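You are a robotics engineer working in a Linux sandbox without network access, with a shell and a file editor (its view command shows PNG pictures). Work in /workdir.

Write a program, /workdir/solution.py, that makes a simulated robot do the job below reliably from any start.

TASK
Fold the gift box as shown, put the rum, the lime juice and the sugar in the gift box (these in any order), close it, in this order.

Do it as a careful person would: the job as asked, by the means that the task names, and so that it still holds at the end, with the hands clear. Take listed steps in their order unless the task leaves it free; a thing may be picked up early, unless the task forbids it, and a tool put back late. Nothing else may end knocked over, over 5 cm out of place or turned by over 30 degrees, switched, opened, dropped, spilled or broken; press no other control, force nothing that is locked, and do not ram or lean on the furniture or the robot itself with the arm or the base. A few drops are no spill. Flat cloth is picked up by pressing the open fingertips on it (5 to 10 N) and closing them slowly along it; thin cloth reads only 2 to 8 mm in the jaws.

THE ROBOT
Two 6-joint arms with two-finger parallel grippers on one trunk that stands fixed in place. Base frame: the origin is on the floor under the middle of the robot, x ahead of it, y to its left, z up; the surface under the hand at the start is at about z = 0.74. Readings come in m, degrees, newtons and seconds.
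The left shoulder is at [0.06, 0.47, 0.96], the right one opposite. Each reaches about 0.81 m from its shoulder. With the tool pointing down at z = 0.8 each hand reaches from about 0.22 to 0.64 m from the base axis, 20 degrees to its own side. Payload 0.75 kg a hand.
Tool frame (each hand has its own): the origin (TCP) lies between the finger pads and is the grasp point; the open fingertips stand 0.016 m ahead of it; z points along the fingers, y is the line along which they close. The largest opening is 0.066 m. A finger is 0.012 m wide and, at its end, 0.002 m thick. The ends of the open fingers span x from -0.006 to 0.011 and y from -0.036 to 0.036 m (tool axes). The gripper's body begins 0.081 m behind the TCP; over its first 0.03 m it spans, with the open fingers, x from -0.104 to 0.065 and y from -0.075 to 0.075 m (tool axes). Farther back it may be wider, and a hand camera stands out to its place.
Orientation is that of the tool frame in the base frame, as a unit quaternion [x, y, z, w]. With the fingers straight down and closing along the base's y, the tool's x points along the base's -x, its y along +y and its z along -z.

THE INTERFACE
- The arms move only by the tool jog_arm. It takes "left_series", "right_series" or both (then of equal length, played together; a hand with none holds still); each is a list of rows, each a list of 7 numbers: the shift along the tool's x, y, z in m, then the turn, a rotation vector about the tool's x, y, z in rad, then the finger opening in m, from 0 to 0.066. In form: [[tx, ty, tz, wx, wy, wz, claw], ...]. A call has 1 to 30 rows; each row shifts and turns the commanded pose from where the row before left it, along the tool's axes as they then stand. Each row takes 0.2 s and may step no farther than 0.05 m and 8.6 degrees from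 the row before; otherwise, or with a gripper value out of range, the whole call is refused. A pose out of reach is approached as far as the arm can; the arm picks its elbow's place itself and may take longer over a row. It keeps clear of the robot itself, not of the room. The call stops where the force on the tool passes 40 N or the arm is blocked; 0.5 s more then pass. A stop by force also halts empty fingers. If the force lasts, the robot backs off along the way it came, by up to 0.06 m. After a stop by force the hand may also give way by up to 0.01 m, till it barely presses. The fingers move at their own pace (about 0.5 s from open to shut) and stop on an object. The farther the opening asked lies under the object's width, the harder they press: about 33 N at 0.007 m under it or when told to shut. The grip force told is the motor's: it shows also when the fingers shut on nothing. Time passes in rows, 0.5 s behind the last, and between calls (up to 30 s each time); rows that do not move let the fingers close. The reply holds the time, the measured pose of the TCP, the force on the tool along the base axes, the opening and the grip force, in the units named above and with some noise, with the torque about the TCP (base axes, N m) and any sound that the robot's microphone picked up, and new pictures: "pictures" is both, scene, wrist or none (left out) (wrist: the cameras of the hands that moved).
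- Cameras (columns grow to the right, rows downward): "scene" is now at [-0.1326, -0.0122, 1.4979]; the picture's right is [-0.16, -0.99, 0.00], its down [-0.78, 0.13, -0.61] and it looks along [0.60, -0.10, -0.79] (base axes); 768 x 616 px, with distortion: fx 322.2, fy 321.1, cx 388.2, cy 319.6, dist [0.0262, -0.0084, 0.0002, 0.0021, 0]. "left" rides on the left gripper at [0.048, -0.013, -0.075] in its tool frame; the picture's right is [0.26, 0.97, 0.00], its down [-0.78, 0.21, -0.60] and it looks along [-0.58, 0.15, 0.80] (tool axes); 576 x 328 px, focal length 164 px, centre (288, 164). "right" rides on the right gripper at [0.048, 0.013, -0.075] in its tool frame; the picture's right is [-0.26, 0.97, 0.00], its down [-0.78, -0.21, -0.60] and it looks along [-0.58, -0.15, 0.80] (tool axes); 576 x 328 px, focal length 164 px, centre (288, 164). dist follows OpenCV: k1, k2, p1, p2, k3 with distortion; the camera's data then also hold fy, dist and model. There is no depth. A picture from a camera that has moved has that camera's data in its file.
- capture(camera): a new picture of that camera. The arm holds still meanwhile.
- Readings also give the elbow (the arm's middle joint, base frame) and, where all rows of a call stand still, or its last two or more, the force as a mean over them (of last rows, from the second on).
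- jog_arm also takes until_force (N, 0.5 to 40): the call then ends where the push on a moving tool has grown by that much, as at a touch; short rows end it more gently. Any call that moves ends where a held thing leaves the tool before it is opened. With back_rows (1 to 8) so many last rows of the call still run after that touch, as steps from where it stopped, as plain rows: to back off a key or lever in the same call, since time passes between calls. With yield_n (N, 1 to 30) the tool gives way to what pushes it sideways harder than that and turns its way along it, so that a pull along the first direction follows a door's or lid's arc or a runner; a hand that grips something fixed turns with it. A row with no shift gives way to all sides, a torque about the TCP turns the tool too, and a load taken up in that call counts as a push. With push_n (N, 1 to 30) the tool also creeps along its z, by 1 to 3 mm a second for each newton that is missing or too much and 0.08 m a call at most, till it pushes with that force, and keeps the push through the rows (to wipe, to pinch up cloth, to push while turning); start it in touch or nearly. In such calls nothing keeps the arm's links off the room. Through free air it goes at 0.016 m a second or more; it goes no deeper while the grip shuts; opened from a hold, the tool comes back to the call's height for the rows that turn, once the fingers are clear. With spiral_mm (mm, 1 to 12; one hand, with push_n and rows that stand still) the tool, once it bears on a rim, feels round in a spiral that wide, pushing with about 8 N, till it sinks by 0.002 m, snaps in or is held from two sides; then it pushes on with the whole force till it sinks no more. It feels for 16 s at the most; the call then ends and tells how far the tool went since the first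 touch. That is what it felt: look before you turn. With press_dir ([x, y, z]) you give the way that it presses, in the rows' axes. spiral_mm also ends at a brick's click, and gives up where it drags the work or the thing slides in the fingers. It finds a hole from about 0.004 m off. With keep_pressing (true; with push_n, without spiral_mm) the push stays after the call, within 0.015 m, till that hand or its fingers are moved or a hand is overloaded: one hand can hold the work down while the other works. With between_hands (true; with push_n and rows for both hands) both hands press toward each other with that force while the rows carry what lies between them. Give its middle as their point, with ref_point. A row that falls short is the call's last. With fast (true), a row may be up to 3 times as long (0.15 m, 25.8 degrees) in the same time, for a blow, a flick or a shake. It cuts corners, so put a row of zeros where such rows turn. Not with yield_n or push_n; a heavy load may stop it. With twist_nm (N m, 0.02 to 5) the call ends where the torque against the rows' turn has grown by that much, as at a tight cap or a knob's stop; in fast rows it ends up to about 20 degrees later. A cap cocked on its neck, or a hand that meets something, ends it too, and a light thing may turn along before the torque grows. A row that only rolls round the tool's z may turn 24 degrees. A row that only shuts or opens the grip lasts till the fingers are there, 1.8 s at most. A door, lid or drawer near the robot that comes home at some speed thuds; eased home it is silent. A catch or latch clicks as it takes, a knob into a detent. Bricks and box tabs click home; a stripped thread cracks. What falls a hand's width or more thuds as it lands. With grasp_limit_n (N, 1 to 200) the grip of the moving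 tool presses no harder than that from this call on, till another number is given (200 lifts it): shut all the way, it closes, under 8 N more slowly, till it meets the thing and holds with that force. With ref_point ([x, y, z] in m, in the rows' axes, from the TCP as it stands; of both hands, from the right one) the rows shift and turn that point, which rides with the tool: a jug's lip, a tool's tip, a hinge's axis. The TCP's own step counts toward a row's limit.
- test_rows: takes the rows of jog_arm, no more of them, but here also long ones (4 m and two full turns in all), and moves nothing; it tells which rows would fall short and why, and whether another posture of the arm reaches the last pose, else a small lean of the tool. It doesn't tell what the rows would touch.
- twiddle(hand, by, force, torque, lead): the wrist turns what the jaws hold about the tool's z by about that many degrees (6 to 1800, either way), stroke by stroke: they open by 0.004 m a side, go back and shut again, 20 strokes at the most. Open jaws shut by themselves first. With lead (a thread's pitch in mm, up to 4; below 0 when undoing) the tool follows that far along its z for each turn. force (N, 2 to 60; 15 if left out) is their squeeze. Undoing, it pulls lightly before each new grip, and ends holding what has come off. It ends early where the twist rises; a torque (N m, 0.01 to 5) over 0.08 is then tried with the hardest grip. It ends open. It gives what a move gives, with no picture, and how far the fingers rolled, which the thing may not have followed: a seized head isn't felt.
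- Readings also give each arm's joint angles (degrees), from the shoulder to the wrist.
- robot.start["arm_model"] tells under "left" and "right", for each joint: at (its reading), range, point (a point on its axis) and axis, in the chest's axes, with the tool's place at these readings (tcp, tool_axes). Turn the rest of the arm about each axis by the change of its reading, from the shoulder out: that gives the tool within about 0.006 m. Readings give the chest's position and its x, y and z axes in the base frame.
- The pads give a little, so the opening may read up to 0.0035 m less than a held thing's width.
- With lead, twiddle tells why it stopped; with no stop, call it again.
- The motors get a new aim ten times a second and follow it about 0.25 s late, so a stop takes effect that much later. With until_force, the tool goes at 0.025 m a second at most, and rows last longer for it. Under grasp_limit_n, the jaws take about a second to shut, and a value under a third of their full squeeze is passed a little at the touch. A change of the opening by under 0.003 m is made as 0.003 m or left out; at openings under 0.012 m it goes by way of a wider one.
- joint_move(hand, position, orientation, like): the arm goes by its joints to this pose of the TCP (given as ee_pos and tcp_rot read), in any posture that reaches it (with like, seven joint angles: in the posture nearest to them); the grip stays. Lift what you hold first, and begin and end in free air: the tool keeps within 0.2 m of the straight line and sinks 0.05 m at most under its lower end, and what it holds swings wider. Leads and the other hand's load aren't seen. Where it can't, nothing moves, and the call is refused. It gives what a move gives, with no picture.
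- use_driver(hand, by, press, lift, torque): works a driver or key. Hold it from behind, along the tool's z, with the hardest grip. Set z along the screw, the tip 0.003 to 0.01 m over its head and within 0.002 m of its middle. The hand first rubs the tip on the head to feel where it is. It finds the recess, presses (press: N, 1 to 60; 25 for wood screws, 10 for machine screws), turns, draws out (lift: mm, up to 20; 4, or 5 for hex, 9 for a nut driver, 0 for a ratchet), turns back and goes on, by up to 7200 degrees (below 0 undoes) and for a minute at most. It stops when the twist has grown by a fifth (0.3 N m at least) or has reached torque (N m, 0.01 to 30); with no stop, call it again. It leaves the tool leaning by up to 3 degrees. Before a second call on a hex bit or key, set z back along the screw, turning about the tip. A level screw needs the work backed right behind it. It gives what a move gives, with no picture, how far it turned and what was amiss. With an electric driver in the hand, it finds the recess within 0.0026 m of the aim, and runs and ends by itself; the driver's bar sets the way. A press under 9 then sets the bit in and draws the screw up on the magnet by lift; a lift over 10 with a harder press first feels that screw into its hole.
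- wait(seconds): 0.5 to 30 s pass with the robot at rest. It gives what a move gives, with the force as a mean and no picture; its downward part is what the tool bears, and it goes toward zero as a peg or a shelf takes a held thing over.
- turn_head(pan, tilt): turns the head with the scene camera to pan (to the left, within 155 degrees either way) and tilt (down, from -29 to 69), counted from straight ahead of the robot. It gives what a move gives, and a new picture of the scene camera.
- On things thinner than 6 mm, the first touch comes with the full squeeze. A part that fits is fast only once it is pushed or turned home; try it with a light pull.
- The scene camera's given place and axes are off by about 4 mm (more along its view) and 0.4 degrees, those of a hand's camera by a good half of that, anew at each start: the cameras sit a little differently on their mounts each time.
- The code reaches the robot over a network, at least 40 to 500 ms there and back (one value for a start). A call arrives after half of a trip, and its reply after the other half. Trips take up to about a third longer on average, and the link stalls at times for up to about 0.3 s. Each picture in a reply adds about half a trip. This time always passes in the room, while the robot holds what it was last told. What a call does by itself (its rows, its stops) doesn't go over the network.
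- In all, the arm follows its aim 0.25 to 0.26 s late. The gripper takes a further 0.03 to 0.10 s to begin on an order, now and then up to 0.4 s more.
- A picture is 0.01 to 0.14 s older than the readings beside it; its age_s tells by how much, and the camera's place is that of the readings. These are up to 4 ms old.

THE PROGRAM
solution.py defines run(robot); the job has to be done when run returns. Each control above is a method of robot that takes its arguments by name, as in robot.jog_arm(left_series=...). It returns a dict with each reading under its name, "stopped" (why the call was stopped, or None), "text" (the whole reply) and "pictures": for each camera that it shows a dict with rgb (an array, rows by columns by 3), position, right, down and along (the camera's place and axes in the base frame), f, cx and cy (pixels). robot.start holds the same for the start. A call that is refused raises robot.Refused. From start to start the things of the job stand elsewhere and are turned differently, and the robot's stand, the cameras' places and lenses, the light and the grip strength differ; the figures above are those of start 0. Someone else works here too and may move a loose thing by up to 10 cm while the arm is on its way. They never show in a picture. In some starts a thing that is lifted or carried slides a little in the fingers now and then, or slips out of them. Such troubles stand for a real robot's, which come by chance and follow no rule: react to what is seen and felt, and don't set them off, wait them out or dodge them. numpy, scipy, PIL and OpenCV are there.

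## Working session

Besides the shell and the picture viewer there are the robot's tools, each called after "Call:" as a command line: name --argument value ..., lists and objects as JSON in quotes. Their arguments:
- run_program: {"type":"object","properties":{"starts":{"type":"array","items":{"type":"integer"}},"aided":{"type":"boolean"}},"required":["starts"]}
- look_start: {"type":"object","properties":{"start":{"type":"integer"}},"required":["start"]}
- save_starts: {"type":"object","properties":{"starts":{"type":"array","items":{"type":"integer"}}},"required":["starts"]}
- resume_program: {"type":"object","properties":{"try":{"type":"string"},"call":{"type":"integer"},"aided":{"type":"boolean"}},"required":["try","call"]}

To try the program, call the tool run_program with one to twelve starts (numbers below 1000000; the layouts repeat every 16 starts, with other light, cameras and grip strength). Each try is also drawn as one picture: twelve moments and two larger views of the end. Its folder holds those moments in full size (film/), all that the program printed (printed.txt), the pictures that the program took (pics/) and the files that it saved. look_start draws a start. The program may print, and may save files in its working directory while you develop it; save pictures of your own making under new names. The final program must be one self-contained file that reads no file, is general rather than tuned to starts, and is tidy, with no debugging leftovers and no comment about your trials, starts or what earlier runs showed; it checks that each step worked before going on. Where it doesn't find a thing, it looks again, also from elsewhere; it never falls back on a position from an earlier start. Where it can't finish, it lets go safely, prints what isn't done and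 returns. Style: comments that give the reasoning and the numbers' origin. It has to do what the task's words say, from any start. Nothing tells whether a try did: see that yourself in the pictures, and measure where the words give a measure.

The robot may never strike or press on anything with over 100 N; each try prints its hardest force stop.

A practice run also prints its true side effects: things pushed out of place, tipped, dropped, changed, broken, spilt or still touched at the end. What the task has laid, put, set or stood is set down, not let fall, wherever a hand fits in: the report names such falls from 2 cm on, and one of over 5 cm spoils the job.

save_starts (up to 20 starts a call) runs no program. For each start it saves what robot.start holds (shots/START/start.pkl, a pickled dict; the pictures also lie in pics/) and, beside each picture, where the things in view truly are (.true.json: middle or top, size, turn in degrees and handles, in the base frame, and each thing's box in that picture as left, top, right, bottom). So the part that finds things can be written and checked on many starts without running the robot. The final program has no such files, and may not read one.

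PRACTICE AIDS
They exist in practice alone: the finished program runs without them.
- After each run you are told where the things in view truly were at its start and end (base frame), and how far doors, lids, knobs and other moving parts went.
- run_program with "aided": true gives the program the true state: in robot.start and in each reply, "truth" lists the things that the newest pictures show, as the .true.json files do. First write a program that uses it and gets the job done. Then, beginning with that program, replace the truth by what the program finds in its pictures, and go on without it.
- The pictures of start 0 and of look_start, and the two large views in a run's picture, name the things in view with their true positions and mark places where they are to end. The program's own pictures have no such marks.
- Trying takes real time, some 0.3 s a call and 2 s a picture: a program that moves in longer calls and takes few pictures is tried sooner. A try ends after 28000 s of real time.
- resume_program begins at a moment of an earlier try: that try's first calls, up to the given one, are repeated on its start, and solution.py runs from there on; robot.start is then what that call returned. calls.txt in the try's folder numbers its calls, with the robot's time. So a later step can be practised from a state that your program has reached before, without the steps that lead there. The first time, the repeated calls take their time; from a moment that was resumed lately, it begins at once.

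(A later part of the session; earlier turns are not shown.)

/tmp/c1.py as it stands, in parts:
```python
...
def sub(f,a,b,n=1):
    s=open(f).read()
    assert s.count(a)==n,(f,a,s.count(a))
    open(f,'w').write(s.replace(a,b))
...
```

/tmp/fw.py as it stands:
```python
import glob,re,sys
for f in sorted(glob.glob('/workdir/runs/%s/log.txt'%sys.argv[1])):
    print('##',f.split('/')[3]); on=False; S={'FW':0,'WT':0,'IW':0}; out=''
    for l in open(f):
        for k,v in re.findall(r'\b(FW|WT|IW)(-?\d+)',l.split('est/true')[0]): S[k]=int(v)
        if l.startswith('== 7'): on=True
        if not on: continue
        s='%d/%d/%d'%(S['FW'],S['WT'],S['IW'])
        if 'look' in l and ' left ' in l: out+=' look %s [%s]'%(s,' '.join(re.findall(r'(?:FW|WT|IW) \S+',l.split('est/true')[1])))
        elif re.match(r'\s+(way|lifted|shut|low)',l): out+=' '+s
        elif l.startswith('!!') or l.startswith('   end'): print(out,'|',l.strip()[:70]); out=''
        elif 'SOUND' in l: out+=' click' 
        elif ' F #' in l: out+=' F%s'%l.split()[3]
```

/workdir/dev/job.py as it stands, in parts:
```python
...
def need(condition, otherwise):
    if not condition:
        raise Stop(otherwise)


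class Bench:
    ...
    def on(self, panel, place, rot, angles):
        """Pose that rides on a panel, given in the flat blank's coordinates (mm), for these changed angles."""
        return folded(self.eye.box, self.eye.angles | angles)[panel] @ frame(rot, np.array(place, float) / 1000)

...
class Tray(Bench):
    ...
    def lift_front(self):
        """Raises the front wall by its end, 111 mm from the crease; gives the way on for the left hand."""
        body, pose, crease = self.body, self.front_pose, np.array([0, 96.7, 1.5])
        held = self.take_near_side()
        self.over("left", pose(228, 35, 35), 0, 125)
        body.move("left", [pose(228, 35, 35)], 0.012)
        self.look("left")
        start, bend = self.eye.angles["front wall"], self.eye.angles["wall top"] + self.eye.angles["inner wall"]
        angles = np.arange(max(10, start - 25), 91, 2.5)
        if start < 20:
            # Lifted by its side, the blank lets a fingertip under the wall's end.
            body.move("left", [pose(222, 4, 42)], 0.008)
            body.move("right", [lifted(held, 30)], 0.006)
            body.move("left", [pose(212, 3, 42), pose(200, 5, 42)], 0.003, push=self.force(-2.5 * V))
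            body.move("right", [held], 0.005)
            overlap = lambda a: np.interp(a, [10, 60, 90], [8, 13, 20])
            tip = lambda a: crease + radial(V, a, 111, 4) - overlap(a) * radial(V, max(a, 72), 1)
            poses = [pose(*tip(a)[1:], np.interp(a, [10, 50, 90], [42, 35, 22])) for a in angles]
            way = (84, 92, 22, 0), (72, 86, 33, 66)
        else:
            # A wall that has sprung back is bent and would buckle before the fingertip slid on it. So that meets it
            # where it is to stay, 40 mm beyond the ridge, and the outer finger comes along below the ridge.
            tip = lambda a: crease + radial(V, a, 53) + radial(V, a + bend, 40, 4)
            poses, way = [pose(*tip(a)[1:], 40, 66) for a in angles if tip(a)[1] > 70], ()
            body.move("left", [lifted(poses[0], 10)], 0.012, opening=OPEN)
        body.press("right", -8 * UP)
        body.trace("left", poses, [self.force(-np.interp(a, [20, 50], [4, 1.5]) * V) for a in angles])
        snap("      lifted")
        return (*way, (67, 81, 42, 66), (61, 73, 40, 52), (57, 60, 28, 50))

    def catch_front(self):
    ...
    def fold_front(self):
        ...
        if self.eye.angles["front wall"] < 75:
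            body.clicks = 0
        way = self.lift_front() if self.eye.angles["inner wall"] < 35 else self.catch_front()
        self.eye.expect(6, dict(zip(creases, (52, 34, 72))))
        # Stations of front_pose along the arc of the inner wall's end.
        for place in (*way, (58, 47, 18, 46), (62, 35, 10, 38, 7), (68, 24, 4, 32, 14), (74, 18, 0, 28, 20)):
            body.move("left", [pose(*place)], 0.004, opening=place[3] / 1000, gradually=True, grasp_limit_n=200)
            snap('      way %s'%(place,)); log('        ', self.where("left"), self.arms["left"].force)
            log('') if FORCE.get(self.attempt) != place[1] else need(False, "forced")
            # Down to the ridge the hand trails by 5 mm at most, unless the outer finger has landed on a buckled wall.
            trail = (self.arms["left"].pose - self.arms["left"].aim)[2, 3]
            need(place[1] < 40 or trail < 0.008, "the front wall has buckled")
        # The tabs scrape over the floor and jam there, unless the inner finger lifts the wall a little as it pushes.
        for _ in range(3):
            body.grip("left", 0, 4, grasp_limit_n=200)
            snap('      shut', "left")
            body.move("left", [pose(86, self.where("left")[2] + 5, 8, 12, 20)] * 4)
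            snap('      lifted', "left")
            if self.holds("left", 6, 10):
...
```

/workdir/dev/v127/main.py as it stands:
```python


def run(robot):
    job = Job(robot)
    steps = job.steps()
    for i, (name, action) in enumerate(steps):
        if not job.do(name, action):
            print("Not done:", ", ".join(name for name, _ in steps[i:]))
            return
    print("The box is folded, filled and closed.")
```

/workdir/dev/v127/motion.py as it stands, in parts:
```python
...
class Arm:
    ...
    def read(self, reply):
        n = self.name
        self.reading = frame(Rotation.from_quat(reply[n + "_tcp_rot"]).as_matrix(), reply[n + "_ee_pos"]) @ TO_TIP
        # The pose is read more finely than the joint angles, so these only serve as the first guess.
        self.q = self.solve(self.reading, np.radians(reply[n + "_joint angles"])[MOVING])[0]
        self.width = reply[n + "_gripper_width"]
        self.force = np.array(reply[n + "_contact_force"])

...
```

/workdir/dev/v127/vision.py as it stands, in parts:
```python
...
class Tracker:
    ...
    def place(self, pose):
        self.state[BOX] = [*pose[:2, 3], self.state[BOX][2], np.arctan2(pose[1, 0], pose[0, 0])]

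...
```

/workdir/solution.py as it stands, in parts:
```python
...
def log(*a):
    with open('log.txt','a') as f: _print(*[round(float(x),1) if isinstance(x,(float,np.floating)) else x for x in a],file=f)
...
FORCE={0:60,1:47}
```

Call:
resume_program --try "134_start347" --call 314 --aided true

```text
start 347: the program ran to its end; ended at 846 s after 154 calls; force stops 0; side effects: none; picture: runs/138_start347/film.png
truly, at the start (base frame, m): gift box middle [0.338, 0.08, 0.741], turned 161.0 degrees; rum middle [0.363, 0.434, 0.751], turned -108.0 degrees; gift box inside top [0.337, 0.078, 0.743], turned 161.0 degrees; lime juice middle [0.547, -0.469, 0.75], turned -152.0 degrees; sugar middle [0.403, -0.423, 0.751], turned -164.0 degrees; gift box left lid wing middle [0.36, -0.187, 0.741], turned to 0.0 degrees (shut 90.0, open 0.0); gift box left back ear middle [0.409, -0.074, 0.741], turned to 0.0 degrees (shut 90.0, open 0.0); gift box lid flap middle [0.223, -0.255, 0.741], turned to 0.0 degrees (shut 90.0, open 0.0); gift box lid middle [0.259, -0.148, 0.741], turned to 0.0 degrees (shut 90.0, open 0.0); gift box right side middle [0.226, 0.118, 0.741], turned to 0.0 degrees (shut 90.0, open 0.0); gift box right back ear middle [0.186, 0.002, 0.741], turned to 0.0 degrees (shut 90.0, open 0.0); gift box back wall middle [0.298, -0.037, 0.741], turned to -0.0 degrees (shut 90.0, open 0.0); gift box right front ear middle [0.266, 0.234, 0.741], turned to -0.0 degrees (shut 90.0, open 0.0); gift box front wall middle [0.378, 0.197, 0.741], turned to -0.0 degrees (shut 90.0, open 0.0); gift box wall top middle [0.387, 0.225, 0.741], turned to -0.0 degrees (shut 90.0, open 0.0); gift box left side middle [0.449, 0.042, 0.741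], turned to 0.0 degrees (shut 90.0, open 0.0)
truly, at the end (base frame, m): gift box middle [0.364, 0.062, 0.741], turned 179.0 degrees; rum middle [0.365, 0.42, 0.751], turned -109.0 degrees; gift box inside top [0.364, 0.06, 0.743], turned 179.0 degrees; lime juice middle [0.547, -0.469, 0.75], turned -152.0 degrees; sugar middle [0.384, -0.478, 0.751], turned -162.0 degrees; gift box wall top middle [0.366, 0.155, 0.795], turned to 80.2 degrees (shut 90.0, open 0.0); gift box inner wall middle [0.366, 0.151, 0.77], turned to 98.9 degrees (shut 90.0, open 0.0); gift box front wall middle [0.366, 0.159, 0.768], turned to 89.5 degrees (shut 90.0, open 0.0); gift box left side middle [0.456, 0.059, 0.768], turned to 88.8 degrees (shut 90.0, open 0.0); gift box right side middle [0.272, 0.064, 0.768], turned to 89.9 degrees (shut 90.0, open 0.0); gift box left back ear middle [0.425, -0.041, 0.769], turned to 73.6 degrees (shut 90.0, open 0.0); gift box right back ear middle [0.298, -0.037, 0.768], turned to 76.2 degrees (shut 90.0, open 0.0); gift box back wall middle [0.361, -0.061, 0.742], turned to 0.0 degrees (shut 90.0, open 0.0); gift box lid flap middle [0.355, -0.293, 0.742], turned to 0.3 degrees (shut 90.0, open 0.0); gift box lid middle [0.358, -0.179, 0.742], turned to -0.0 degrees (shut 90.0, open 0.0); gift box right lid wing middle [0.25, -0.18, 0.742], turned to 0.3 degrees (shut 90.0, open 0.0)
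truly, parts that move: gift box left lid wing turns from 90 (shut) to 0 (open) degrees: 0 at the start, 0 to 0.4 on the way, 0.2 at the end; gift box left back ear turns from 90 (shut) to 0 (open) degrees: 0 at the start, -77.5 to 143.1 on the way, 73.6 at the end; gift box lid flap turns from 90 (shut) to 0 (open) degrees: 0 at the start, 0 to 0.6 on the way, 0.3 at the end; gift box lid turns from 90 (shut) to 0 (open) degrees: 0 at the start, -0.8 to 0.1 on the way, -0 at the end; gift box right side turns from 90 (shut) to 0 (open) degrees: 0 at the start, 0 to 161.7 on the way, 89.9 at the end; gift box right back ear turns from 90 (shut) to 0 (open) degrees: 0 at the start, -78.9 to 144.2 on the way, 76.2 at the end; gift box back wall turns from 90 (shut) to 0 (open) degrees: -0 at the start, -1.6 to 1.1 on the way, 0 at the end; gift box right front ear turns from 90 (shut) to 0 (open) degrees: -0 at the start, -78.8 to 165.6 on the way, 89 at the end
fold the front wall: forced
fold the front wall: forced
```

Call:
resume_program --try "134_start356" --call 339 --aided true

```text
start 356: the program ran to its end; ended at 927 s after 143 calls; force stops 0; side effects: none; picture: runs/139_start356/film.png
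truly, at the start (base frame, m): gift box middle [0.354, 0.116, 0.741], turned -160.0 degrees; rum middle [0.667, 0.346, 0.751], turned 132.0 degrees; gift box inside top [0.354, 0.115, 0.743], turned -160.0 degrees; lime juice middle [0.549, -0.358, 0.75], turned 116.0 degrees; sugar middle [0.424, -0.319, 0.751], turned -66.0 degrees; gift box right lid wing middle [0.336, -0.151, 0.741], turned to 0.0 degrees (shut 90.0, open 0.0); gift box lid flap middle [0.474, -0.217, 0.741], turned to 0.0 degrees (shut 90.0, open 0.0); gift box lid middle [0.436, -0.111, 0.741], turned to 0.0 degrees (shut 90.0, open 0.0); gift box right back ear middle [0.284, -0.039, 0.741], turned to 0.0 degrees (shut 90.0, open 0.0); gift box right side middle [0.242, 0.076, 0.741], turned to 0.0 degrees (shut 90.0, open 0.0); gift box right front ear middle [0.201, 0.191, 0.741], turned to -0.0 degrees (shut 90.0, open 0.0); gift box back wall middle [0.396, 0.0, 0.741], turned to -0.0 degrees (shut 90.0, open 0.0); gift box left lid wing middle [0.538, -0.077, 0.741], turned to 0.0 degrees (shut 90.0, open 0.0); gift box front wall middle [0.312, 0.232, 0.741], turned to -0.0 degrees (shut 90.0, open 0.0); gift box wall top middle [0.301, 0.26, 0.741], turned to -0.0 degrees (shut 90.0, open 0.0); gift box inner wall middle [0.291, 0.288, 0.741], turned to 0.0 degrees (shut 90.0, open 0.0)
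truly, at the end (base frame, m): gift box middle [0.37, 0.066, 0.742], turned 179.0 degrees; rum middle [0.667, 0.346, 0.751], turned 132.0 degrees; gift box inside top [0.37, 0.064, 0.743], turned 179.0 degrees; lime juice middle [0.535, -0.541, 0.75], turned 114.0 degrees; sugar middle [0.412, -0.464, 0.751], turned -66.0 degrees; gift box wall top middle [0.373, 0.16, 0.795], turned to 79.4 degrees (shut 90.0, open 0.0); gift box inner wall middle [0.372, 0.156, 0.77], turned to 99.7 degrees (shut 90.0, open 0.0); gift box front wall middle [0.373, 0.163, 0.768], turned to 89.6 degrees (shut 90.0, open 0.0); gift box left side middle [0.461, 0.064, 0.768], turned to 91.3 degrees (shut 90.0, open 0.0); gift box right side middle [0.279, 0.068, 0.768], turned to 89.2 degrees (shut 90.0, open 0.0); gift box left back ear middle [0.431, -0.037, 0.767], turned to 73.6 degrees (shut 90.0, open 0.0); gift box right back ear middle [0.305, -0.033, 0.768], turned to 74.7 degrees (shut 90.0, open 0.0); gift box back wall middle [0.368, -0.057, 0.741], turned to -0.0 degrees (shut 90.0, open 0.0); gift box lid flap middle [0.362, -0.289, 0.742], turned to 0.2 degrees (shut 90.0, open 0.0); gift box lid middle [0.365, -0.175, 0.741], turned to 0.0 degrees (shut 90.0, open 0.0); gift box left lid wing middle [0.473, -0.181, 0.742], turned to 0.2 degrees (shut 90.0, open 0.0)
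truly, parts that move: gift box right lid wing turns from 90 (shut) to 0 (open) degrees: 0 at the start, 0 to 0.3 on the way, 0.2 at the end; gift box lid flap turns from 90 (shut) to 0 (open) degrees: 0 at the start, 0 to 0.3 on the way, 0.2 at the end; gift box lid turns from 90 (shut) to 0 (open) degrees: 0 at the start, -0.5 to 0.1 on the way, 0 at the end; gift box right back ear turns from 90 (shut) to 0 (open) degrees: 0 at the start, -78.9 to 143 on the way, 74.7 at the end; gift box right side turns from 90 (shut) to 0 (open) degrees: 0 at the start, 0 to 161.7 on the way, 89.2 at the end; gift box right front ear turns from 90 (shut) to 0 (open) degrees: -0 at the start, -78.9 to 163 on the way, 89.8 at the end; gift box back wall turns from 90 (shut) to 0 (open) degrees: -0 at the start, -0.8 to 0.8 on the way, -0 at the end; gift box left lid wing turns from 90 (shut) to 0 (open) degrees: 0 at the start, 0 to 0.2 on the way, 0.2 at the end
fold the front wall: forced
fold the front wall: forced
```

```bash
cd /workdir && cp dev/final_v127.py solution.py; python3 /tmp/fw.py '13[789]_*'
```

```text
## 137_start321
 look 0/0/0 [] 82/10/6 90/10/6 90/28/12 90/36/12 90/54/12 90/76/12 | !! fold the front wall: forced
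 look 51/40/1 [WT 50/40 IW -6/1] F22 87/47/1 87/56/4 90/63/6 90/78/8 90/93/8 | !! fold the front wall: forced
 look 50/49/1 [FW 39/50 WT 65/49 IW 7/1] 86/58/1 86/58/1 86/67/4 88/85/6 90/95/8 90/98/22 90/98/46 90/98/50 90/96/64 90/75/95 90/70/110 90/70/110 90/76/104 F21 F22 F23 click | end #536 t968 IW98 box(354 63 741 y-2 t0)
## 138_start347
 look 0/0/0 [] 80/13/6 90/11/6 90/23/12 90/33/12 90/52/12 90/75/12 | !! fold the front wall: forced
 F21 look 51/39/1 [WT 49/39 IW -8/1] F21 87/47/1 87/54/4 90/63/6 90/76/9 90/90/12 | !! fold the front wall: forced
 look 52/49/1 [WT 40/49 IW 7/1] 82/58/1 82/64/3 88/66/3 90/80/5 90/90/11 90/97/24 90/97/44 90/97/53 90/97/64 90/73/99 90/73/107 90/73/107 click 90/80/100 | end #468 t845 box(364 62 741 y-1 t0)
## 139_start356
 look 0/0/0 [] 78/13/6 88/13/6 90/24/12 90/33/12 90/52/12 90/70/15 | !! fold the front wall: forced
 look 51/38/3 [] 85/44/3 85/54/6 89/59/8 89/70/14 89/79/24 | !! fold the front wall: forced
 look 51/43/10 [WT 59/43 IW 1/10] 82/50/10 82/52/12 84/61/15 87/72/17 87/86/20 87/96/28 89/96/50 89/96/63 89/94/68 89/70/104 89/70/110 89/70/110 89/79/101 F21 click F21 F21 | end #482 t926 box(370 66 742 y-1 t0)
```

```bash
cd /workdir && python3 - <<'E'
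exec(open('/tmp/c1.py').read())
sub(J,'''            log('') if FORCE.get(self.attempt) != place[1] else need(False, "forced")\n''','')
sub(J,'''            # Down to the ridge the hand trails by 5 mm at most, unless the outer finger has landed on a buckled wall.
''','''            # Friction keeps the hand a few mm high; more means that the outer finger has landed on a buckled wall.
''')
sub(J,'''        return (*way, (67, 81, 42, 66), (61, 73, 40, 52), (57, 60, 28, 50))
''','''        # Rolled far outward, the outer finger closes in below the ridge before the inner one bears down.
        return (*way, (67, 81, 42, 66), (61, 73, 40, 52), (57, 60, 28, 50))
''')
sub(J,'''            # A wall that has sprung back is bent and would buckle before the fingertip slid on it. So that meets it
            # where it is to stay, 40 mm beyond the ridge, and the outer finger comes along below the ridge.
''','''            # A wall that has sprung back is bent and would buckle before a fingertip slid on it. So the inner one
            # meets it where it is to stay: 40 mm beyond the ridge, which is the radius of the way on.
''')
E
sh dev/final.sh; awk 'length>125' solution.py; grep -n FORCE solution.py; cp solution.py dev/final_v128.py; mkdir -p dev/v128; cp dev/motion.py dev/vision.py dev/items.py dev/job.py dev/main.py dev/v128/; md5sum solution.py; diff dev/final_v127.py solution.py
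```

```text
  1957  13760 105834 solution.py
7c3611cec0ee0b23e0c0e0a1cfd4ade3  solution.py
1268,1271c1268,1269
<         """Raises the straight front wall by its end, 111 mm from the crease; gives the way on for the left hand."""
<         body, pose = self.body, self.front_pose
<         overlap = lambda a: np.interp(a, [10, 60, 90], [8, 13, 20])
<         tip = lambda a: np.array([0, 96.7, 1.5]) + radial(V, a, 111, 4) - overlap(a) * radial(V, max(a, 72), 1)
---
>         """Raises the front wall by its end, 111 mm from the crease; gives the way on for the left hand."""
>         body, pose, crease = self.body, self.front_pose, np.array([0, 96.7, 1.5])
1276c1274,1275
<         start = self.eye.angles["front wall"]
---
>         start, bend = self.eye.angles["front wall"], self.eye.angles["wall top"] + self.eye.angles["inner wall"]
>         angles = np.arange(max(10, start - 25), 91, 2.5)
1282a1282,1291
>             overlap = lambda a: np.interp(a, [10, 60, 90], [8, 13, 20])
>             tip = lambda a: crease + radial(V, a, 111, 4) - overlap(a) * radial(V, max(a, 72), 1)
>             poses = [pose(*tip(a)[1:], np.interp(a, [10, 50, 90], [42, 35, 22])) for a in angles]
>             way = (84, 92, 22, 0), (72, 86, 33, 66)
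>         else:
>             # A wall that has sprung back is bent and would buckle before a fingertip slid on it. So the inner one
>             # meets it where it is to stay: 40 mm beyond the ridge, which is the radius of the way on.
>             tip = lambda a: crease + radial(V, a, 53) + radial(V, a + bend, 40, 4)
>             poses, way = [pose(*tip(a)[1:], 40, 66) for a in angles if tip(a)[1] > 70], ()
>             body.move("left", [lifted(poses[0], 10)], 0.012, opening=OPEN)
1284,1287c1293,1295
<         angles = np.arange(max(10, start - 25), 91, 2.5)
<         body.trace("left", [pose(*tip(a)[1:], np.interp(a, [10, 50, 90], [42, 35, 22])) for a in angles],
<                    [self.force(-np.interp(a, [20, 50], [4, 1.5]) * V) for a in angles])
<         return (84, 92, 22, 0), (70, 86, 22, 22), (61, 74, 22, 54), (57, 60, 22, 52)
---
>         body.trace("left", poses, [self.force(-np.interp(a, [20, 50], [4, 1.5]) * V) for a in angles])
>         # Rolled far outward, the outer finger closes in below the ridge before the inner one bears down.
>         return (*way, (67, 81, 42, 66), (61, 73, 40, 52), (57, 60, 28, 50))
1302c1310
<         stages = (5, 5, 0), (50, 0, 0), (50, 35, 3), (50, 55, 38), (52, 34, 72), (90, 76, 103)
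---
>         stages = (5, 5, 0), (50, 0, 0), (50, 35, 3), (50, 60, 3), (50, 55, 38), (52, 34, 72), (90, 76, 103)
1311a1320,1322
>             # Friction keeps the hand a few mm high; more means that the outer finger has landed on a buckled wall.
>             trail = (self.arms["left"].pose - self.arms["left"].aim)[2, 3]
>             need(place[1] < 40 or trail < 0.008, "the front wall has buckled")
python3.13: No module named pyflakes
```

Call:
run_program --starts '[358,359,360,361,362,363,364,365,366,367,368,369]'

```text
start 358: the program ran to its end; ended at 1719 s after 680 calls; force stops 0; side effects: none; picture: runs/140_start358/film.png
truly, at the start (base frame, m): gift box middle [0.31, -0.081, 0.741], turned 162.0 degrees; rum middle [0.446, 0.311, 0.751], turned 176.0 degrees; gift box inside top [0.31, -0.082, 0.743], turned 162.0 degrees; lime juice middle [0.476, -0.393, 0.75], turned -163.0 degrees; sugar middle [0.368, -0.46, 0.751], turned -113.0 degrees; gift box front wall middle [0.348, 0.037, 0.741], turned to -0.0 degrees (shut 90.0, open 0.0); gift box wall top middle [0.357, 0.065, 0.741], turned to -0.0 degrees (shut 90.0, open 0.0); gift box right front ear middle [0.235, 0.072, 0.741], turned to -0.0 degrees (shut 90.0, open 0.0); gift box right side middle [0.198, -0.045, 0.741], turned to 0.0 degrees (shut 90.0, open 0.0); gift box inner wall middle [0.366, 0.093, 0.741], turned to -0.0 degrees (shut 90.0, open 0.0); gift box left front ear middle [0.46, 0.0, 0.741], turned to -0.0 degrees (shut 90.0, open 0.0); gift box left side middle [0.423, -0.117, 0.741], turned to 0.0 degrees (shut 90.0, open 0.0); gift box back wall middle [0.273, -0.198, 0.741], turned to -0.0 degrees (shut 90.0, open 0.0); gift box left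 back ear middle [0.385, -0.233, 0.741], turned to 0.0 degrees (shut 90.0, open 0.0); gift box left lid wing middle [0.339, -0.347, 0.741], turned to 0.0 degrees (shut 90.0, open 0.0); gift box lid middle [0.237, -0.31, 0.741], turned to 0.0 degrees (shut 90.0, open 0.0)
truly, at the end (base frame, m): gift box wall top middle [0.366, 0.167, 0.795], turned to 82.2 degrees (shut 90.0, open 0.0); gift box front wall middle [0.366, 0.17, 0.768], turned to 89.5 degrees (shut 90.0, open 0.0); gift box inner wall middle [0.366, 0.163, 0.769], turned to 96.9 degrees (shut 90.0, open 0.0); gift box lid flap middle [0.366, 0.159, 0.771], turned to 88.1 degrees (shut 90.0, open 0.0); gift box lid middle [0.368, 0.067, 0.794], turned to 91.9 degrees (shut 90.0, open 0.0); gift box right lid wing middle [0.283, 0.069, 0.773], turned to 95.0 degrees (shut 90.0, open 0.0); gift box right side middle [0.276, 0.072, 0.768], turned to 89.8 degrees (shut 90.0, open 0.0); gift box left side middle [0.459, 0.075, 0.768], turned to 89.8 degrees (shut 90.0, open 0.0)
truly, parts that move: gift box front wall turns from 90 (shut) to 0 (open) degrees: -0 at the start, -0.1 to 90.5 on the way, 89.5 at the end; gift box wall top turns from 90 (shut) to 0 (open) degrees: -0 at the start, -0 to 98.1 on the way, 82.2 at the end; gift box right front ear turns from 90 (shut) to 0 (open) degrees: -0 at the start, -77.8 to 160.8 on the way, 89.6 at the end; gift box right side turns from 90 (shut) to 0 (open) degrees: 0 at the start, 0 to 160.9 on the way, 89.8 at the end; gift box inner wall turns from 90 (shut) to 0 (open) degrees: -0 at the start, -0 to 110.4 on the way, 96.9 at the end; gift box left front ear turns from 90 (shut) to 0 (open) degrees: -0 at the start, -77.6 to 161.8 on the way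, 89.9 at the end; gift box left side turns from 90 (shut) to 0 (open) degrees: 0 at the start, 0 to 160.9 on the way, 89.8 at the end; gift box back wall turns from 90 (shut) to 0 (open) degrees: -0 at the start, -3 to 91 on the way, 88.7 at the end
The box is folded, filled and closed.

start 359: the program ran to its end; ended at 1540 s after 657 calls; force stops 0; side effects: none; picture: runs/140_start359/film.png
truly, at the start (base frame, m): gift box middle [0.445, 0.128, 0.741], turned 160.0 degrees; rum middle [0.425, 0.418, 0.751], turned 18.0 degrees; gift box inside top [0.445, 0.126, 0.743], turned 160.0 degrees; lime juice middle [0.71, -0.382, 0.75], turned 52.0 degrees; sugar middle [0.423, -0.338, 0.751], turned 54.0 degrees; gift box lid middle [0.363, -0.099, 0.741], turned to 0.0 degrees (shut 90.0, open 0.0); gift box left lid wing middle [0.463, -0.139, 0.741], turned to 0.0 degrees (shut 90.0, open 0.0); gift box lid flap middle [0.324, -0.206, 0.741], turned to 0.0 degrees (shut 90.0, open 0.0); gift box right lid wing middle [0.26, -0.066, 0.741], turned to 0.0 degrees (shut 90.0, open 0.0); gift box back wall middle [0.403, 0.012, 0.741], turned to -0.0 degrees (shut 90.0, open 0.0); gift box left back ear middle [0.514, -0.028, 0.741], turned to 0.0 degrees (shut 90.0, open 0.0); gift box right side middle [0.334, 0.168, 0.741], turned to 0.0 degrees (shut 90.0, open 0.0); gift box right back ear middle [0.293, 0.053, 0.741], turned to 0.0 degrees (shut 90.0, open 0.0); gift box right front ear middle [0.376, 0.283, 0.741], turned to -0.0 degrees (shut 90.0, open 0.0); gift box front wall middle [0.487, 0.244, 0.741], turned to -0.0 degrees (shut 90.0, open 0.0); gift box wall top middle [0.497, 0.272, 0.741], turned to -0.0 degrees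 (shut 90.0, open 0.0)
truly, at the end (base frame, m): gift box wall top middle [0.363, 0.165, 0.795], turned to 80.8 degrees (shut 90.0, open 0.0); gift box front wall middle [0.363, 0.168, 0.768], turned to 89.5 degrees (shut 90.0, open 0.0); gift box inner wall middle [0.363, 0.161, 0.769], turned to 98.3 degrees (shut 90.0, open 0.0); gift box lid flap middle [0.363, 0.157, 0.771], turned to 88.1 degrees (shut 90.0, open 0.0); gift box lid middle [0.365, 0.065, 0.794], turned to 91.8 degrees (shut 90.0, open 0.0); gift box right lid wing middle [0.28, 0.067, 0.773], turned to 94.6 degrees (shut 90.0, open 0.0); gift box right side middle [0.274, 0.07, 0.768], turned to 91.0 degrees (shut 90.0, open 0.0); gift box left side middle [0.456, 0.073, 0.768], turned to 89.8 degrees (shut 90.0, open 0.0)
truly, parts that move: gift box lid turns from 90 (shut) to 0 (open) degrees: 0 at the start, -3.6 to 91.9 on the way, 91.8 at the end; gift box left lid wing turns from 90 (shut) to 0 (open) degrees: 0 at the start, -0.2 to 164.7 on the way, 95 at the end; gift box lid flap turns from 90 (shut) to 0 (open) degrees: 0 at the start, -12.2 to 147.2 on the way, 88.1 at the end; gift box right lid wing turns from 90 (shut) to 0 (open) degrees: 0 at the start, 0 to 163.7 on the way, 94.6 at the end; gift box back wall turns from 90 (shut) to 0 (open) degrees: -0 at the start, -3.1 to 91.1 on the way, 88.6 at the end; gift box left back ear turns from 90 (shut) to 0 (open) degrees: 0 at the start, -77.4 to 172 on the way, 97.8 at the end; gift box right side turns from 90 (shut) to 0 (open) degrees: 0 at the start, 0 to 160.9 on the way, 91 at the end; gift box right back ear turns from 90 (shut) to 0 (open) degrees: 0 at the start, -77.8 to 172 on the way, 99.5 at the end
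The box is folded, filled and closed.

start 360: the program ran to its end; ended at 1473 s after 673 calls; force stops 0; side effects: none; picture: runs/140_start360/film.png
truly, at the start (base frame, m): gift box middle [0.431, 0.099, 0.741], turned 146.0 degrees; rum middle [0.298, 0.509, 0.751], turned 49.0 degrees; gift box inside top [0.43, 0.097, 0.743], turned 146.0 degrees; lime juice middle [0.48, -0.233, 0.75], turned -150.0 degrees; sugar middle [0.364, -0.393, 0.751], turned -129.0 degrees; gift box right side middle [0.333, 0.164, 0.741], turned to 0.0 degrees (shut 90.0, open 0.0); gift box right back ear middle [0.265, 0.063, 0.741], turned to 0.0 degrees (shut 90.0, open 0.0); gift box back wall middle [0.362, -0.004, 0.741], turned to -0.0 degrees (shut 90.0, open 0.0); gift box right front ear middle [0.401, 0.266, 0.741], turned to -0.0 degrees (shut 90.0, open 0.0); gift box lid middle [0.297, -0.102, 0.741], turned to 0.0 degrees (shut 90.0, open 0.0); gift box right lid wing middle [0.205, -0.045, 0.741], turned to 0.0 degrees (shut 90.0, open 0.0); gift box front wall middle [0.5, 0.201, 0.741], turned to -0.0 degrees (shut 90.0, open 0.0); gift box lid flap middle [0.234, -0.196, 0.741], turned to 0.0 degrees (shut 90.0, open 0.0); gift box wall top middle [0.516, 0.226, 0.741], turned to -0.0 degrees (shut 90.0, open 0.0); gift box left lid wing middle [0.384, -0.165, 0.741], turned to 0.0 degrees (shut 90.0, open 0.0); gift box left side middle [0.529, 0.033, 0.741], turned to 0.0 degrees (shut 90.0, open 0.0)
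truly, at the end (base frame, m): gift box wall top middle [0.363, 0.168, 0.795], turned to 81.3 degrees (shut 90.0, open 0.0); gift box front wall middle [0.363, 0.171, 0.768], turned to 89.5 degrees (shut 90.0, open 0.0); gift box inner wall middle [0.363, 0.164, 0.769], turned to 97.8 degrees (shut 90.0, open 0.0); gift box lid flap middle [0.363, 0.159, 0.77], turned to 87.4 degrees (shut 90.0, open 0.0); gift box lid middle [0.365, 0.067, 0.793], turned to 92.5 degrees (shut 90.0, open 0.0); gift box right side middle [0.274, 0.073, 0.768], turned to 91.2 degrees (shut 90.0, open 0.0); gift box right lid wing middle [0.279, 0.069, 0.772], turned to 93.5 degrees (shut 90.0, open 0.0); gift box left side middle [0.456, 0.076, 0.768], turned to 89.7 degrees (shut 90.0, open 0.0)
truly, parts that move: gift box right side turns from 90 (shut) to 0 (open) degrees: 0 at the start, 0 to 161.4 on the way, 91.2 at the end; gift box right back ear turns from 90 (shut) to 0 (open) degrees: 0 at the start, -78.8 to 172 on the way, 96.6 at the end; gift box back wall turns from 90 (shut) to 0 (open) degrees: -0 at the start, -3.1 to 91.1 on the way, 88.3 at the end; gift box right front ear turns from 90 (shut) to 0 (open) degrees: -0 at the start, -78.9 to 162 on the way, 89.6 at the end; gift box lid turns from 90 (shut) to 0 (open) degrees: 0 at the start, -4.5 to 92.9 on the way, 92.5 at the end; gift box right lid wing turns from 90 (shut) to 0 (open) degrees: 0 at the start, -0.3 to 163 on the way, 93.5 at the end; gift box front wall turns from 90 (shut) to 0 (open) degrees: -0 at the start, -0.1 to 90.5 on the way, 89.5 at the end; gift box lid flap turns from 90 (shut) to 0 (open) degrees: 0 at the start, -20.1 to 147.8 on the way, 87.4 at the end
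clear the table: stopped in row 13 (right hand): the held thing left the tool; the commanded pose is now the measured one
The box is folded, filled and closed.

start 361: the program ran to its end; ended at 1482 s after 650 calls; force stops 0; side effects: none; picture: runs/140_start361/film.png
truly, at the start (base frame, m): gift box middle [0.406, 0.096, 0.741], turned 180.0 degrees; rum middle [0.667, 0.404, 0.751], turned 123.0 degrees; gift box inside top [0.405, 0.094, 0.743], turned 180.0 degrees; lime juice middle [0.609, -0.444, 0.75], turned 69.0 degrees; sugar middle [0.325, -0.393, 0.751], turned -136.0 degrees; gift box lid middle [0.404, -0.145, 0.741], turned to 0.0 degrees (shut 90.0, open 0.0); gift box lid flap middle [0.403, -0.259, 0.741], turned to 0.0 degrees (shut 90.0, open 0.0); gift box right lid wing middle [0.296, -0.148, 0.741], turned to 0.0 degrees (shut 90.0, open 0.0); gift box left lid wing middle [0.511, -0.15, 0.741], turned to 0.0 degrees (shut 90.0, open 0.0); gift box back wall middle [0.405, -0.027, 0.741], turned to -0.0 degrees (shut 90.0, open 0.0); gift box right side middle [0.287, 0.097, 0.741], turned to 0.0 degrees (shut 90.0, open 0.0); gift box right front ear middle [0.288, 0.219, 0.741], turned to -0.0 degrees (shut 90.0, open 0.0); gift box right back ear middle [0.287, -0.026, 0.741], turned to 0.0 degrees (shut 90.0, open 0.0); gift box front wall middle [0.406, 0.219, 0.741], turned to -0.0 degrees (shut 90.0, open 0.0); gift box wall top middle [0.407, 0.249, 0.741], turned to -0.0 degrees (shut 90.0, open 0.0); gift box left back ear middle [0.523, -0.028, 0.741], turned to 0.0 degrees (shut 90.0, open 0.0)
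truly, at the end (base frame, m): gift box wall top middle [0.361, 0.164, 0.795], turned to 83.0 degrees (shut 90.0, open 0.0); gift box front wall middle [0.361, 0.167, 0.768], turned to 89.5 degrees (shut 90.0, open 0.0); gift box inner wall middle [0.361, 0.16, 0.769], turned to 96.2 degrees (shut 90.0, open 0.0); gift box lid flap middle [0.361, 0.156, 0.77], turned to 87.8 degrees (shut 90.0, open 0.0); gift box lid middle [0.363, 0.064, 0.793], turned to 92.1 degrees (shut 90.0, open 0.0); gift box right lid wing middle [0.277, 0.066, 0.772], turned to 95.0 degrees (shut 90.0, open 0.0); gift box right side middle [0.271, 0.069, 0.768], turned to 89.9 degrees (shut 90.0, open 0.0); gift box left side middle [0.454, 0.072, 0.768], turned to 89.7 degrees (shut 90.0, open 0.0); gift box back wall middle [0.364, -0.027, 0.768], turned to 88.6 degrees (shut 90.0, open 0.0)
truly, parts that move: gift box lid turns from 90 (shut) to 0 (open) degrees: 0 at the start, -1.8 to 92.7 on the way, 92.1 at the end; gift box lid flap turns from 90 (shut) to 0 (open) degrees: 0 at the start, -10.4 to 143.3 on the way, 87.8 at the end; gift box right lid wing turns from 90 (shut) to 0 (open) degrees: 0 at the start, -0.6 to 165 on the way, 95 at the end; gift box left lid wing turns from 90 (shut) to 0 (open) degrees: 0 at the start, 0 to 165.3 on the way, 95 at the end; gift box back wall turns from 90 (shut) to 0 (open) degrees: -0 at the start, -3.1 to 90.8 on the way, 88.6 at the end; gift box right side turns from 90 (shut) to 0 (open) degrees: 0 at the start, 0 to 160.6 on the way, 89.9 at the end; gift box right front ear turns from 90 (shut) to 0 (open) degrees: -0 at the start, -76.9 to 162.2 on the way, 89.6 at the end; gift box right back ear turns from 90 (shut) to 0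 (open) degrees: 0 at the start, -76.9 to 172 on the way, 97.5 at the end
The box is folded, filled and closed.

start 362: the program ran to its end; ended at 1546 s after 697 calls; force stops 0; side effects: none; picture: runs/140_start362/film.png
truly, at the start (base frame, m): gift box middle [0.432, 0.045, 0.741], turned 158.0 degrees; rum middle [0.527, 0.479, 0.751], turned -114.0 degrees; gift box inside top [0.431, 0.043, 0.743], turned 158.0 degrees; lime juice middle [0.514, -0.306, 0.75], turned 28.0 degrees; sugar middle [0.297, -0.397, 0.751], turned 179.0 degrees; gift box right side middle [0.322, 0.09, 0.741], turned to 0.0 degrees (shut 90.0, open 0.0); gift box right front ear middle [0.37, 0.203, 0.741], turned to -0.0 degrees (shut 90.0, open 0.0); gift box lid middle [0.339, -0.178, 0.741], turned to 0.0 degrees (shut 90.0, open 0.0); gift box right lid wing middle [0.238, -0.14, 0.741], turned to 0.0 degrees (shut 90.0, open 0.0); gift box lid flap middle [0.296, -0.283, 0.741], turned to 0.0 degrees (shut 90.0, open 0.0); gift box back wall middle [0.385, -0.069, 0.741], turned to -0.0 degrees (shut 90.0, open 0.0); gift box left lid wing middle [0.438, -0.223, 0.741], turned to 0.0 degrees (shut 90.0, open 0.0); gift box front wall middle [0.479, 0.159, 0.741], turned to -0.0 degrees (shut 90.0, open 0.0); gift box right back ear middle [0.276, -0.023, 0.741], turned to 0.0 degrees (shut 90.0, open 0.0); gift box wall top middle [0.49, 0.186, 0.741], turned to -0.0 degrees (shut 90.0, open 0.0); gift box inner wall middle [0.502, 0.214, 0.741], turned to -0.0 degrees (shut 90.0, open 0.0)
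truly, at the end (base frame, m): gift box wall top middle [0.361, 0.168, 0.795], turned to 81.2 degrees (shut 90.0, open 0.0); gift box front wall middle [0.361, 0.172, 0.768], turned to 89.5 degrees (shut 90.0, open 0.0); gift box inner wall middle [0.361, 0.165, 0.769], turned to 97.9 degrees (shut 90.0, open 0.0); gift box lid middle [0.363, 0.069, 0.792], turned to 92.9 degrees (shut 90.0, open 0.0); gift box right side middle [0.272, 0.073, 0.768], turned to 90.6 degrees (shut 90.0, open 0.0); gift box right lid wing middle [0.278, 0.07, 0.771], turned to 96.3 degrees (shut 90.0, open 0.0); gift box left side middle [0.455, 0.076, 0.768], turned to 89.8 degrees (shut 90.0, open 0.0)
truly, parts that move: gift box right side turns from 90 (shut) to 0 (open) degrees: 0 at the start, 0 to 161.6 on the way, 90.6 at the end; gift box right front ear turns from 90 (shut) to 0 (open) degrees: -0 at the start, -78.9 to 163.6 on the way, 89.6 at the end; gift box lid turns from 90 (shut) to 0 (open) degrees: 0 at the start, -3.4 to 93 on the way, 92.9 at the end; gift box right lid wing turns from 90 (shut) to 0 (open) degrees: 0 at the start, 0 to 164.5 on the way, 96.3 at the end; gift box lid flap turns from 90 (shut) to 0 (open) degrees: 0 at the start, -11.4 to 146.9 on the way, 87.1 at the end; gift box back wall turns from 90 (shut) to 0 (open) degrees: -0 at the start, -3.1 to 90.8 on the way, 88.6 at the end; gift box left lid wing turns from 90 (shut) to 0 (open) degrees: 0 at the start, -0.1 to 162.1 on the way, 93.1 at the end; gift box front wall turns from 90 (shut) to 0 (open) degrees: -0 at the start, -0.1 to 90.5 on the way, 89.5 at the end
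crease the near wing: the wing doesn't stay upright
The box is folded, filled and closed.

start 363: the program ran to its end; ended at 1361 s after 633 calls; force stops 0; side effects: none; picture: runs/140_start363/film.png
truly, at the start (base frame, m): gift box middle [0.338, 0.08, 0.741], turned 161.0 degrees; rum middle [0.362, 0.434, 0.751], turned -108.0 degrees; gift box inside top [0.337, 0.079, 0.743], turned 161.0 degrees; lime juice middle [0.548, -0.469, 0.75], turned -152.0 degrees; sugar middle [0.403, -0.423, 0.751], turned -164.0 degrees; gift box left lid wing middle [0.36, -0.186, 0.741], turned to 0.0 degrees (shut 90.0, open 0.0); gift box lid middle [0.259, -0.148, 0.741], turned to 0.0 degrees (shut 90.0, open 0.0); gift box left back ear middle [0.41, -0.074, 0.741], turned to 0.0 degrees (shut 90.0, open 0.0); gift box left side middle [0.449, 0.042, 0.741], turned to 0.0 degrees (shut 90.0, open 0.0); gift box lid flap middle [0.223, -0.255, 0.741], turned to 0.0 degrees (shut 90.0, open 0.0); gift box right side middle [0.226, 0.118, 0.741], turned to 0.0 degrees (shut 90.0, open 0.0); gift box back wall middle [0.298, -0.036, 0.741], turned to -0.0 degrees (shut 90.0, open 0.0); gift box front wall middle [0.378, 0.197, 0.741], turned to -0.0 degrees (shut 90.0, open 0.0); gift box wall top middle [0.387, 0.225, 0.741], turned to -0.0 degrees (shut 90.0, open 0.0); gift box left front ear middle [0.489, 0.158, 0.741], turned to -0.0 degrees (shut 90.0, open 0.0); gift box right front ear middle [0.266, 0.234, 0.741], turned to -0.0 degrees (shut 90.0, open 0.0)
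truly, at the end (base frame, m): gift box wall top middle [0.36, 0.167, 0.795], turned to 82.9 degrees (shut 90.0, open 0.0); gift box front wall middle [0.36, 0.17, 0.768], turned to 89.5 degrees (shut 90.0, open 0.0); gift box inner wall middle [0.36, 0.163, 0.769], turned to 96.3 degrees (shut 90.0, open 0.0); gift box lid middle [0.361, 0.067, 0.791], turned to 93.7 degrees (shut 90.0, open 0.0); gift box right side middle [0.27, 0.072, 0.768], turned to 90.9 degrees (shut 90.0, open 0.0); gift box left side middle [0.453, 0.074, 0.768], turned to 89.6 degrees (shut 90.0, open 0.0)
truly, parts that move: gift box left lid wing turns from 90 (shut) to 0 (open) degrees: 0 at the start, 0 to 164.5 on the way, 94 at the end; gift box lid turns from 90 (shut) to 0 (open) degrees: 0 at the start, -3.9 to 93.8 on the way, 93.7 at the end; gift box left back ear turns from 90 (shut) to 0 (open) degrees: 0 at the start, -77.8 to 172 on the way, 90.9 at the end; gift box left side turns from 90 (shut) to 0 (open) degrees: 0 at the start, 0 to 161 on the way, 89.6 at the end; gift box lid flap turns from 90 (shut) to 0 (open) degrees: 0 at the start, -17 to 147.8 on the way, 86.2 at the end; gift box right side turns from 90 (shut) to 0 (open) degrees: 0 at the start, 0 to 161.7 on the way, 90.9 at the end; gift box back wall turns from 90 (shut) to 0 (open) degrees: -0 at the start, -3.1 to 90.8 on the way, 88.3 at the end; gift box front wall turns from 90 (shut) to 0 (open) degrees: -0 at the start, -0.1 to 90.5 on the way, 89.5 at the end
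clear the table: stopped in row 3 (right hand): the held thing left the tool; the commanded pose is now the measured one
The box is folded, filled and closed.

start 364: the program ran to its end; ended at 1489 s after 669 calls; force stops 0; side effects: none; picture: runs/140_start364/film.png
truly, at the start (base frame, m): gift box middle [0.366, 0.045, 0.741], turned 153.0 degrees; rum middle [0.597, 0.412, 0.751], turned -18.0 degrees; gift box inside top [0.365, 0.043, 0.743], turned 153.0 degrees; lime juice middle [0.479, -0.361, 0.75], turned 154.0 degrees; sugar middle [0.293, -0.407, 0.751], turned 14.0 degrees; gift box left lid wing middle [0.352, -0.223, 0.741], turned to 0.0 degrees (shut 90.0, open 0.0); gift box left back ear middle [0.416, -0.118, 0.741], turned to 0.0 degrees (shut 90.0, open 0.0); gift box right side middle [0.261, 0.098, 0.741], turned to 0.0 degrees (shut 90.0, open 0.0); gift box front wall middle [0.422, 0.155, 0.741], turned to -0.0 degrees (shut 90.0, open 0.0); gift box lid middle [0.257, -0.171, 0.741], turned to 0.0 degrees (shut 90.0, open 0.0); gift box right front ear middle [0.316, 0.207, 0.741], turned to -0.0 degrees (shut 90.0, open 0.0); gift box back wall middle [0.31, -0.065, 0.741], turned to -0.0 degrees (shut 90.0, open 0.0); gift box wall top middle [0.435, 0.181, 0.741], turned to -0.0 degrees (shut 90.0, open 0.0); gift box inner wall middle [0.448, 0.208, 0.741], turned to -0.0 degrees (shut 90.0, open 0.0); gift box left side middle [0.472, -0.009, 0.741], turned to 0.0 degrees (shut 90.0, open 0.0); gift box right back ear middle [0.205, -0.012, 0.741], turned to 0.0 degrees (shut 90.0, open 0.0)
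truly, at the end (base frame, m): gift box wall top middle [0.363, 0.169, 0.795], turned to 82.5 degrees (shut 90.0, open 0.0); gift box front wall middle [0.363, 0.173, 0.768], turned to 89.5 degrees (shut 90.0, open 0.0); gift box inner wall middle [0.364, 0.166, 0.769], turned to 96.6 degrees (shut 90.0, open 0.0); gift box lid flap middle [0.364, 0.161, 0.774], turned to 88.7 degrees (shut 90.0, open 0.0); gift box lid middle [0.365, 0.069, 0.795], turned to 91.2 degrees (shut 90.0, open 0.0); gift box right lid wing middle [0.28, 0.071, 0.774], turned to 94.1 degrees (shut 90.0, open 0.0); gift box right side middle [0.274, 0.074, 0.768], turned to 89.8 degrees (shut 90.0, open 0.0); gift box left side middle [0.457, 0.078, 0.768], turned to 89.8 degrees (shut 90.0, open 0.0)
truly, parts that move: gift box left lid wing turns from 90 (shut) to 0 (open) degrees: 0 at the start, 0 to 165.3 on the way, 95.1 at the end; gift box left back ear turns from 90 (shut) to 0 (open) degrees: 0 at the start, -76.3 to 172 on the way, 97.1 at the end; gift box right side turns from 90 (shut) to 0 (open) degrees: 0 at the start, 0 to 161 on the way, 89.8 at the end; gift box front wall turns from 90 (shut) to 0 (open) degrees: -0 at the start, -0.1 to 90.5 on the way, 89.5 at the end; gift box lid turns from 90 (shut) to 0 (open) degrees: 0 at the start, -5.5 to 91.8 on the way, 91.2 at the end; gift box right front ear turns from 90 (shut) to 0 (open) degrees: -0 at the start, -77.9 to 163.1 on the way, 89.6 at the end; gift box back wall turns from 90 (shut) to 0 (open) degrees: -0 at the start, -2.9 to 91.2 on the way, 88.5 at the end; gift box wall top turns from 90 (shut) to 0 (open) degrees: -0 at the start, -0 to 97.5 on the way, 82.5 at the end
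put in the rum: stopped in row 6 (left hand): the held thing left the tool; the commanded pose is now the measured one
The box is folded, filled and closed.

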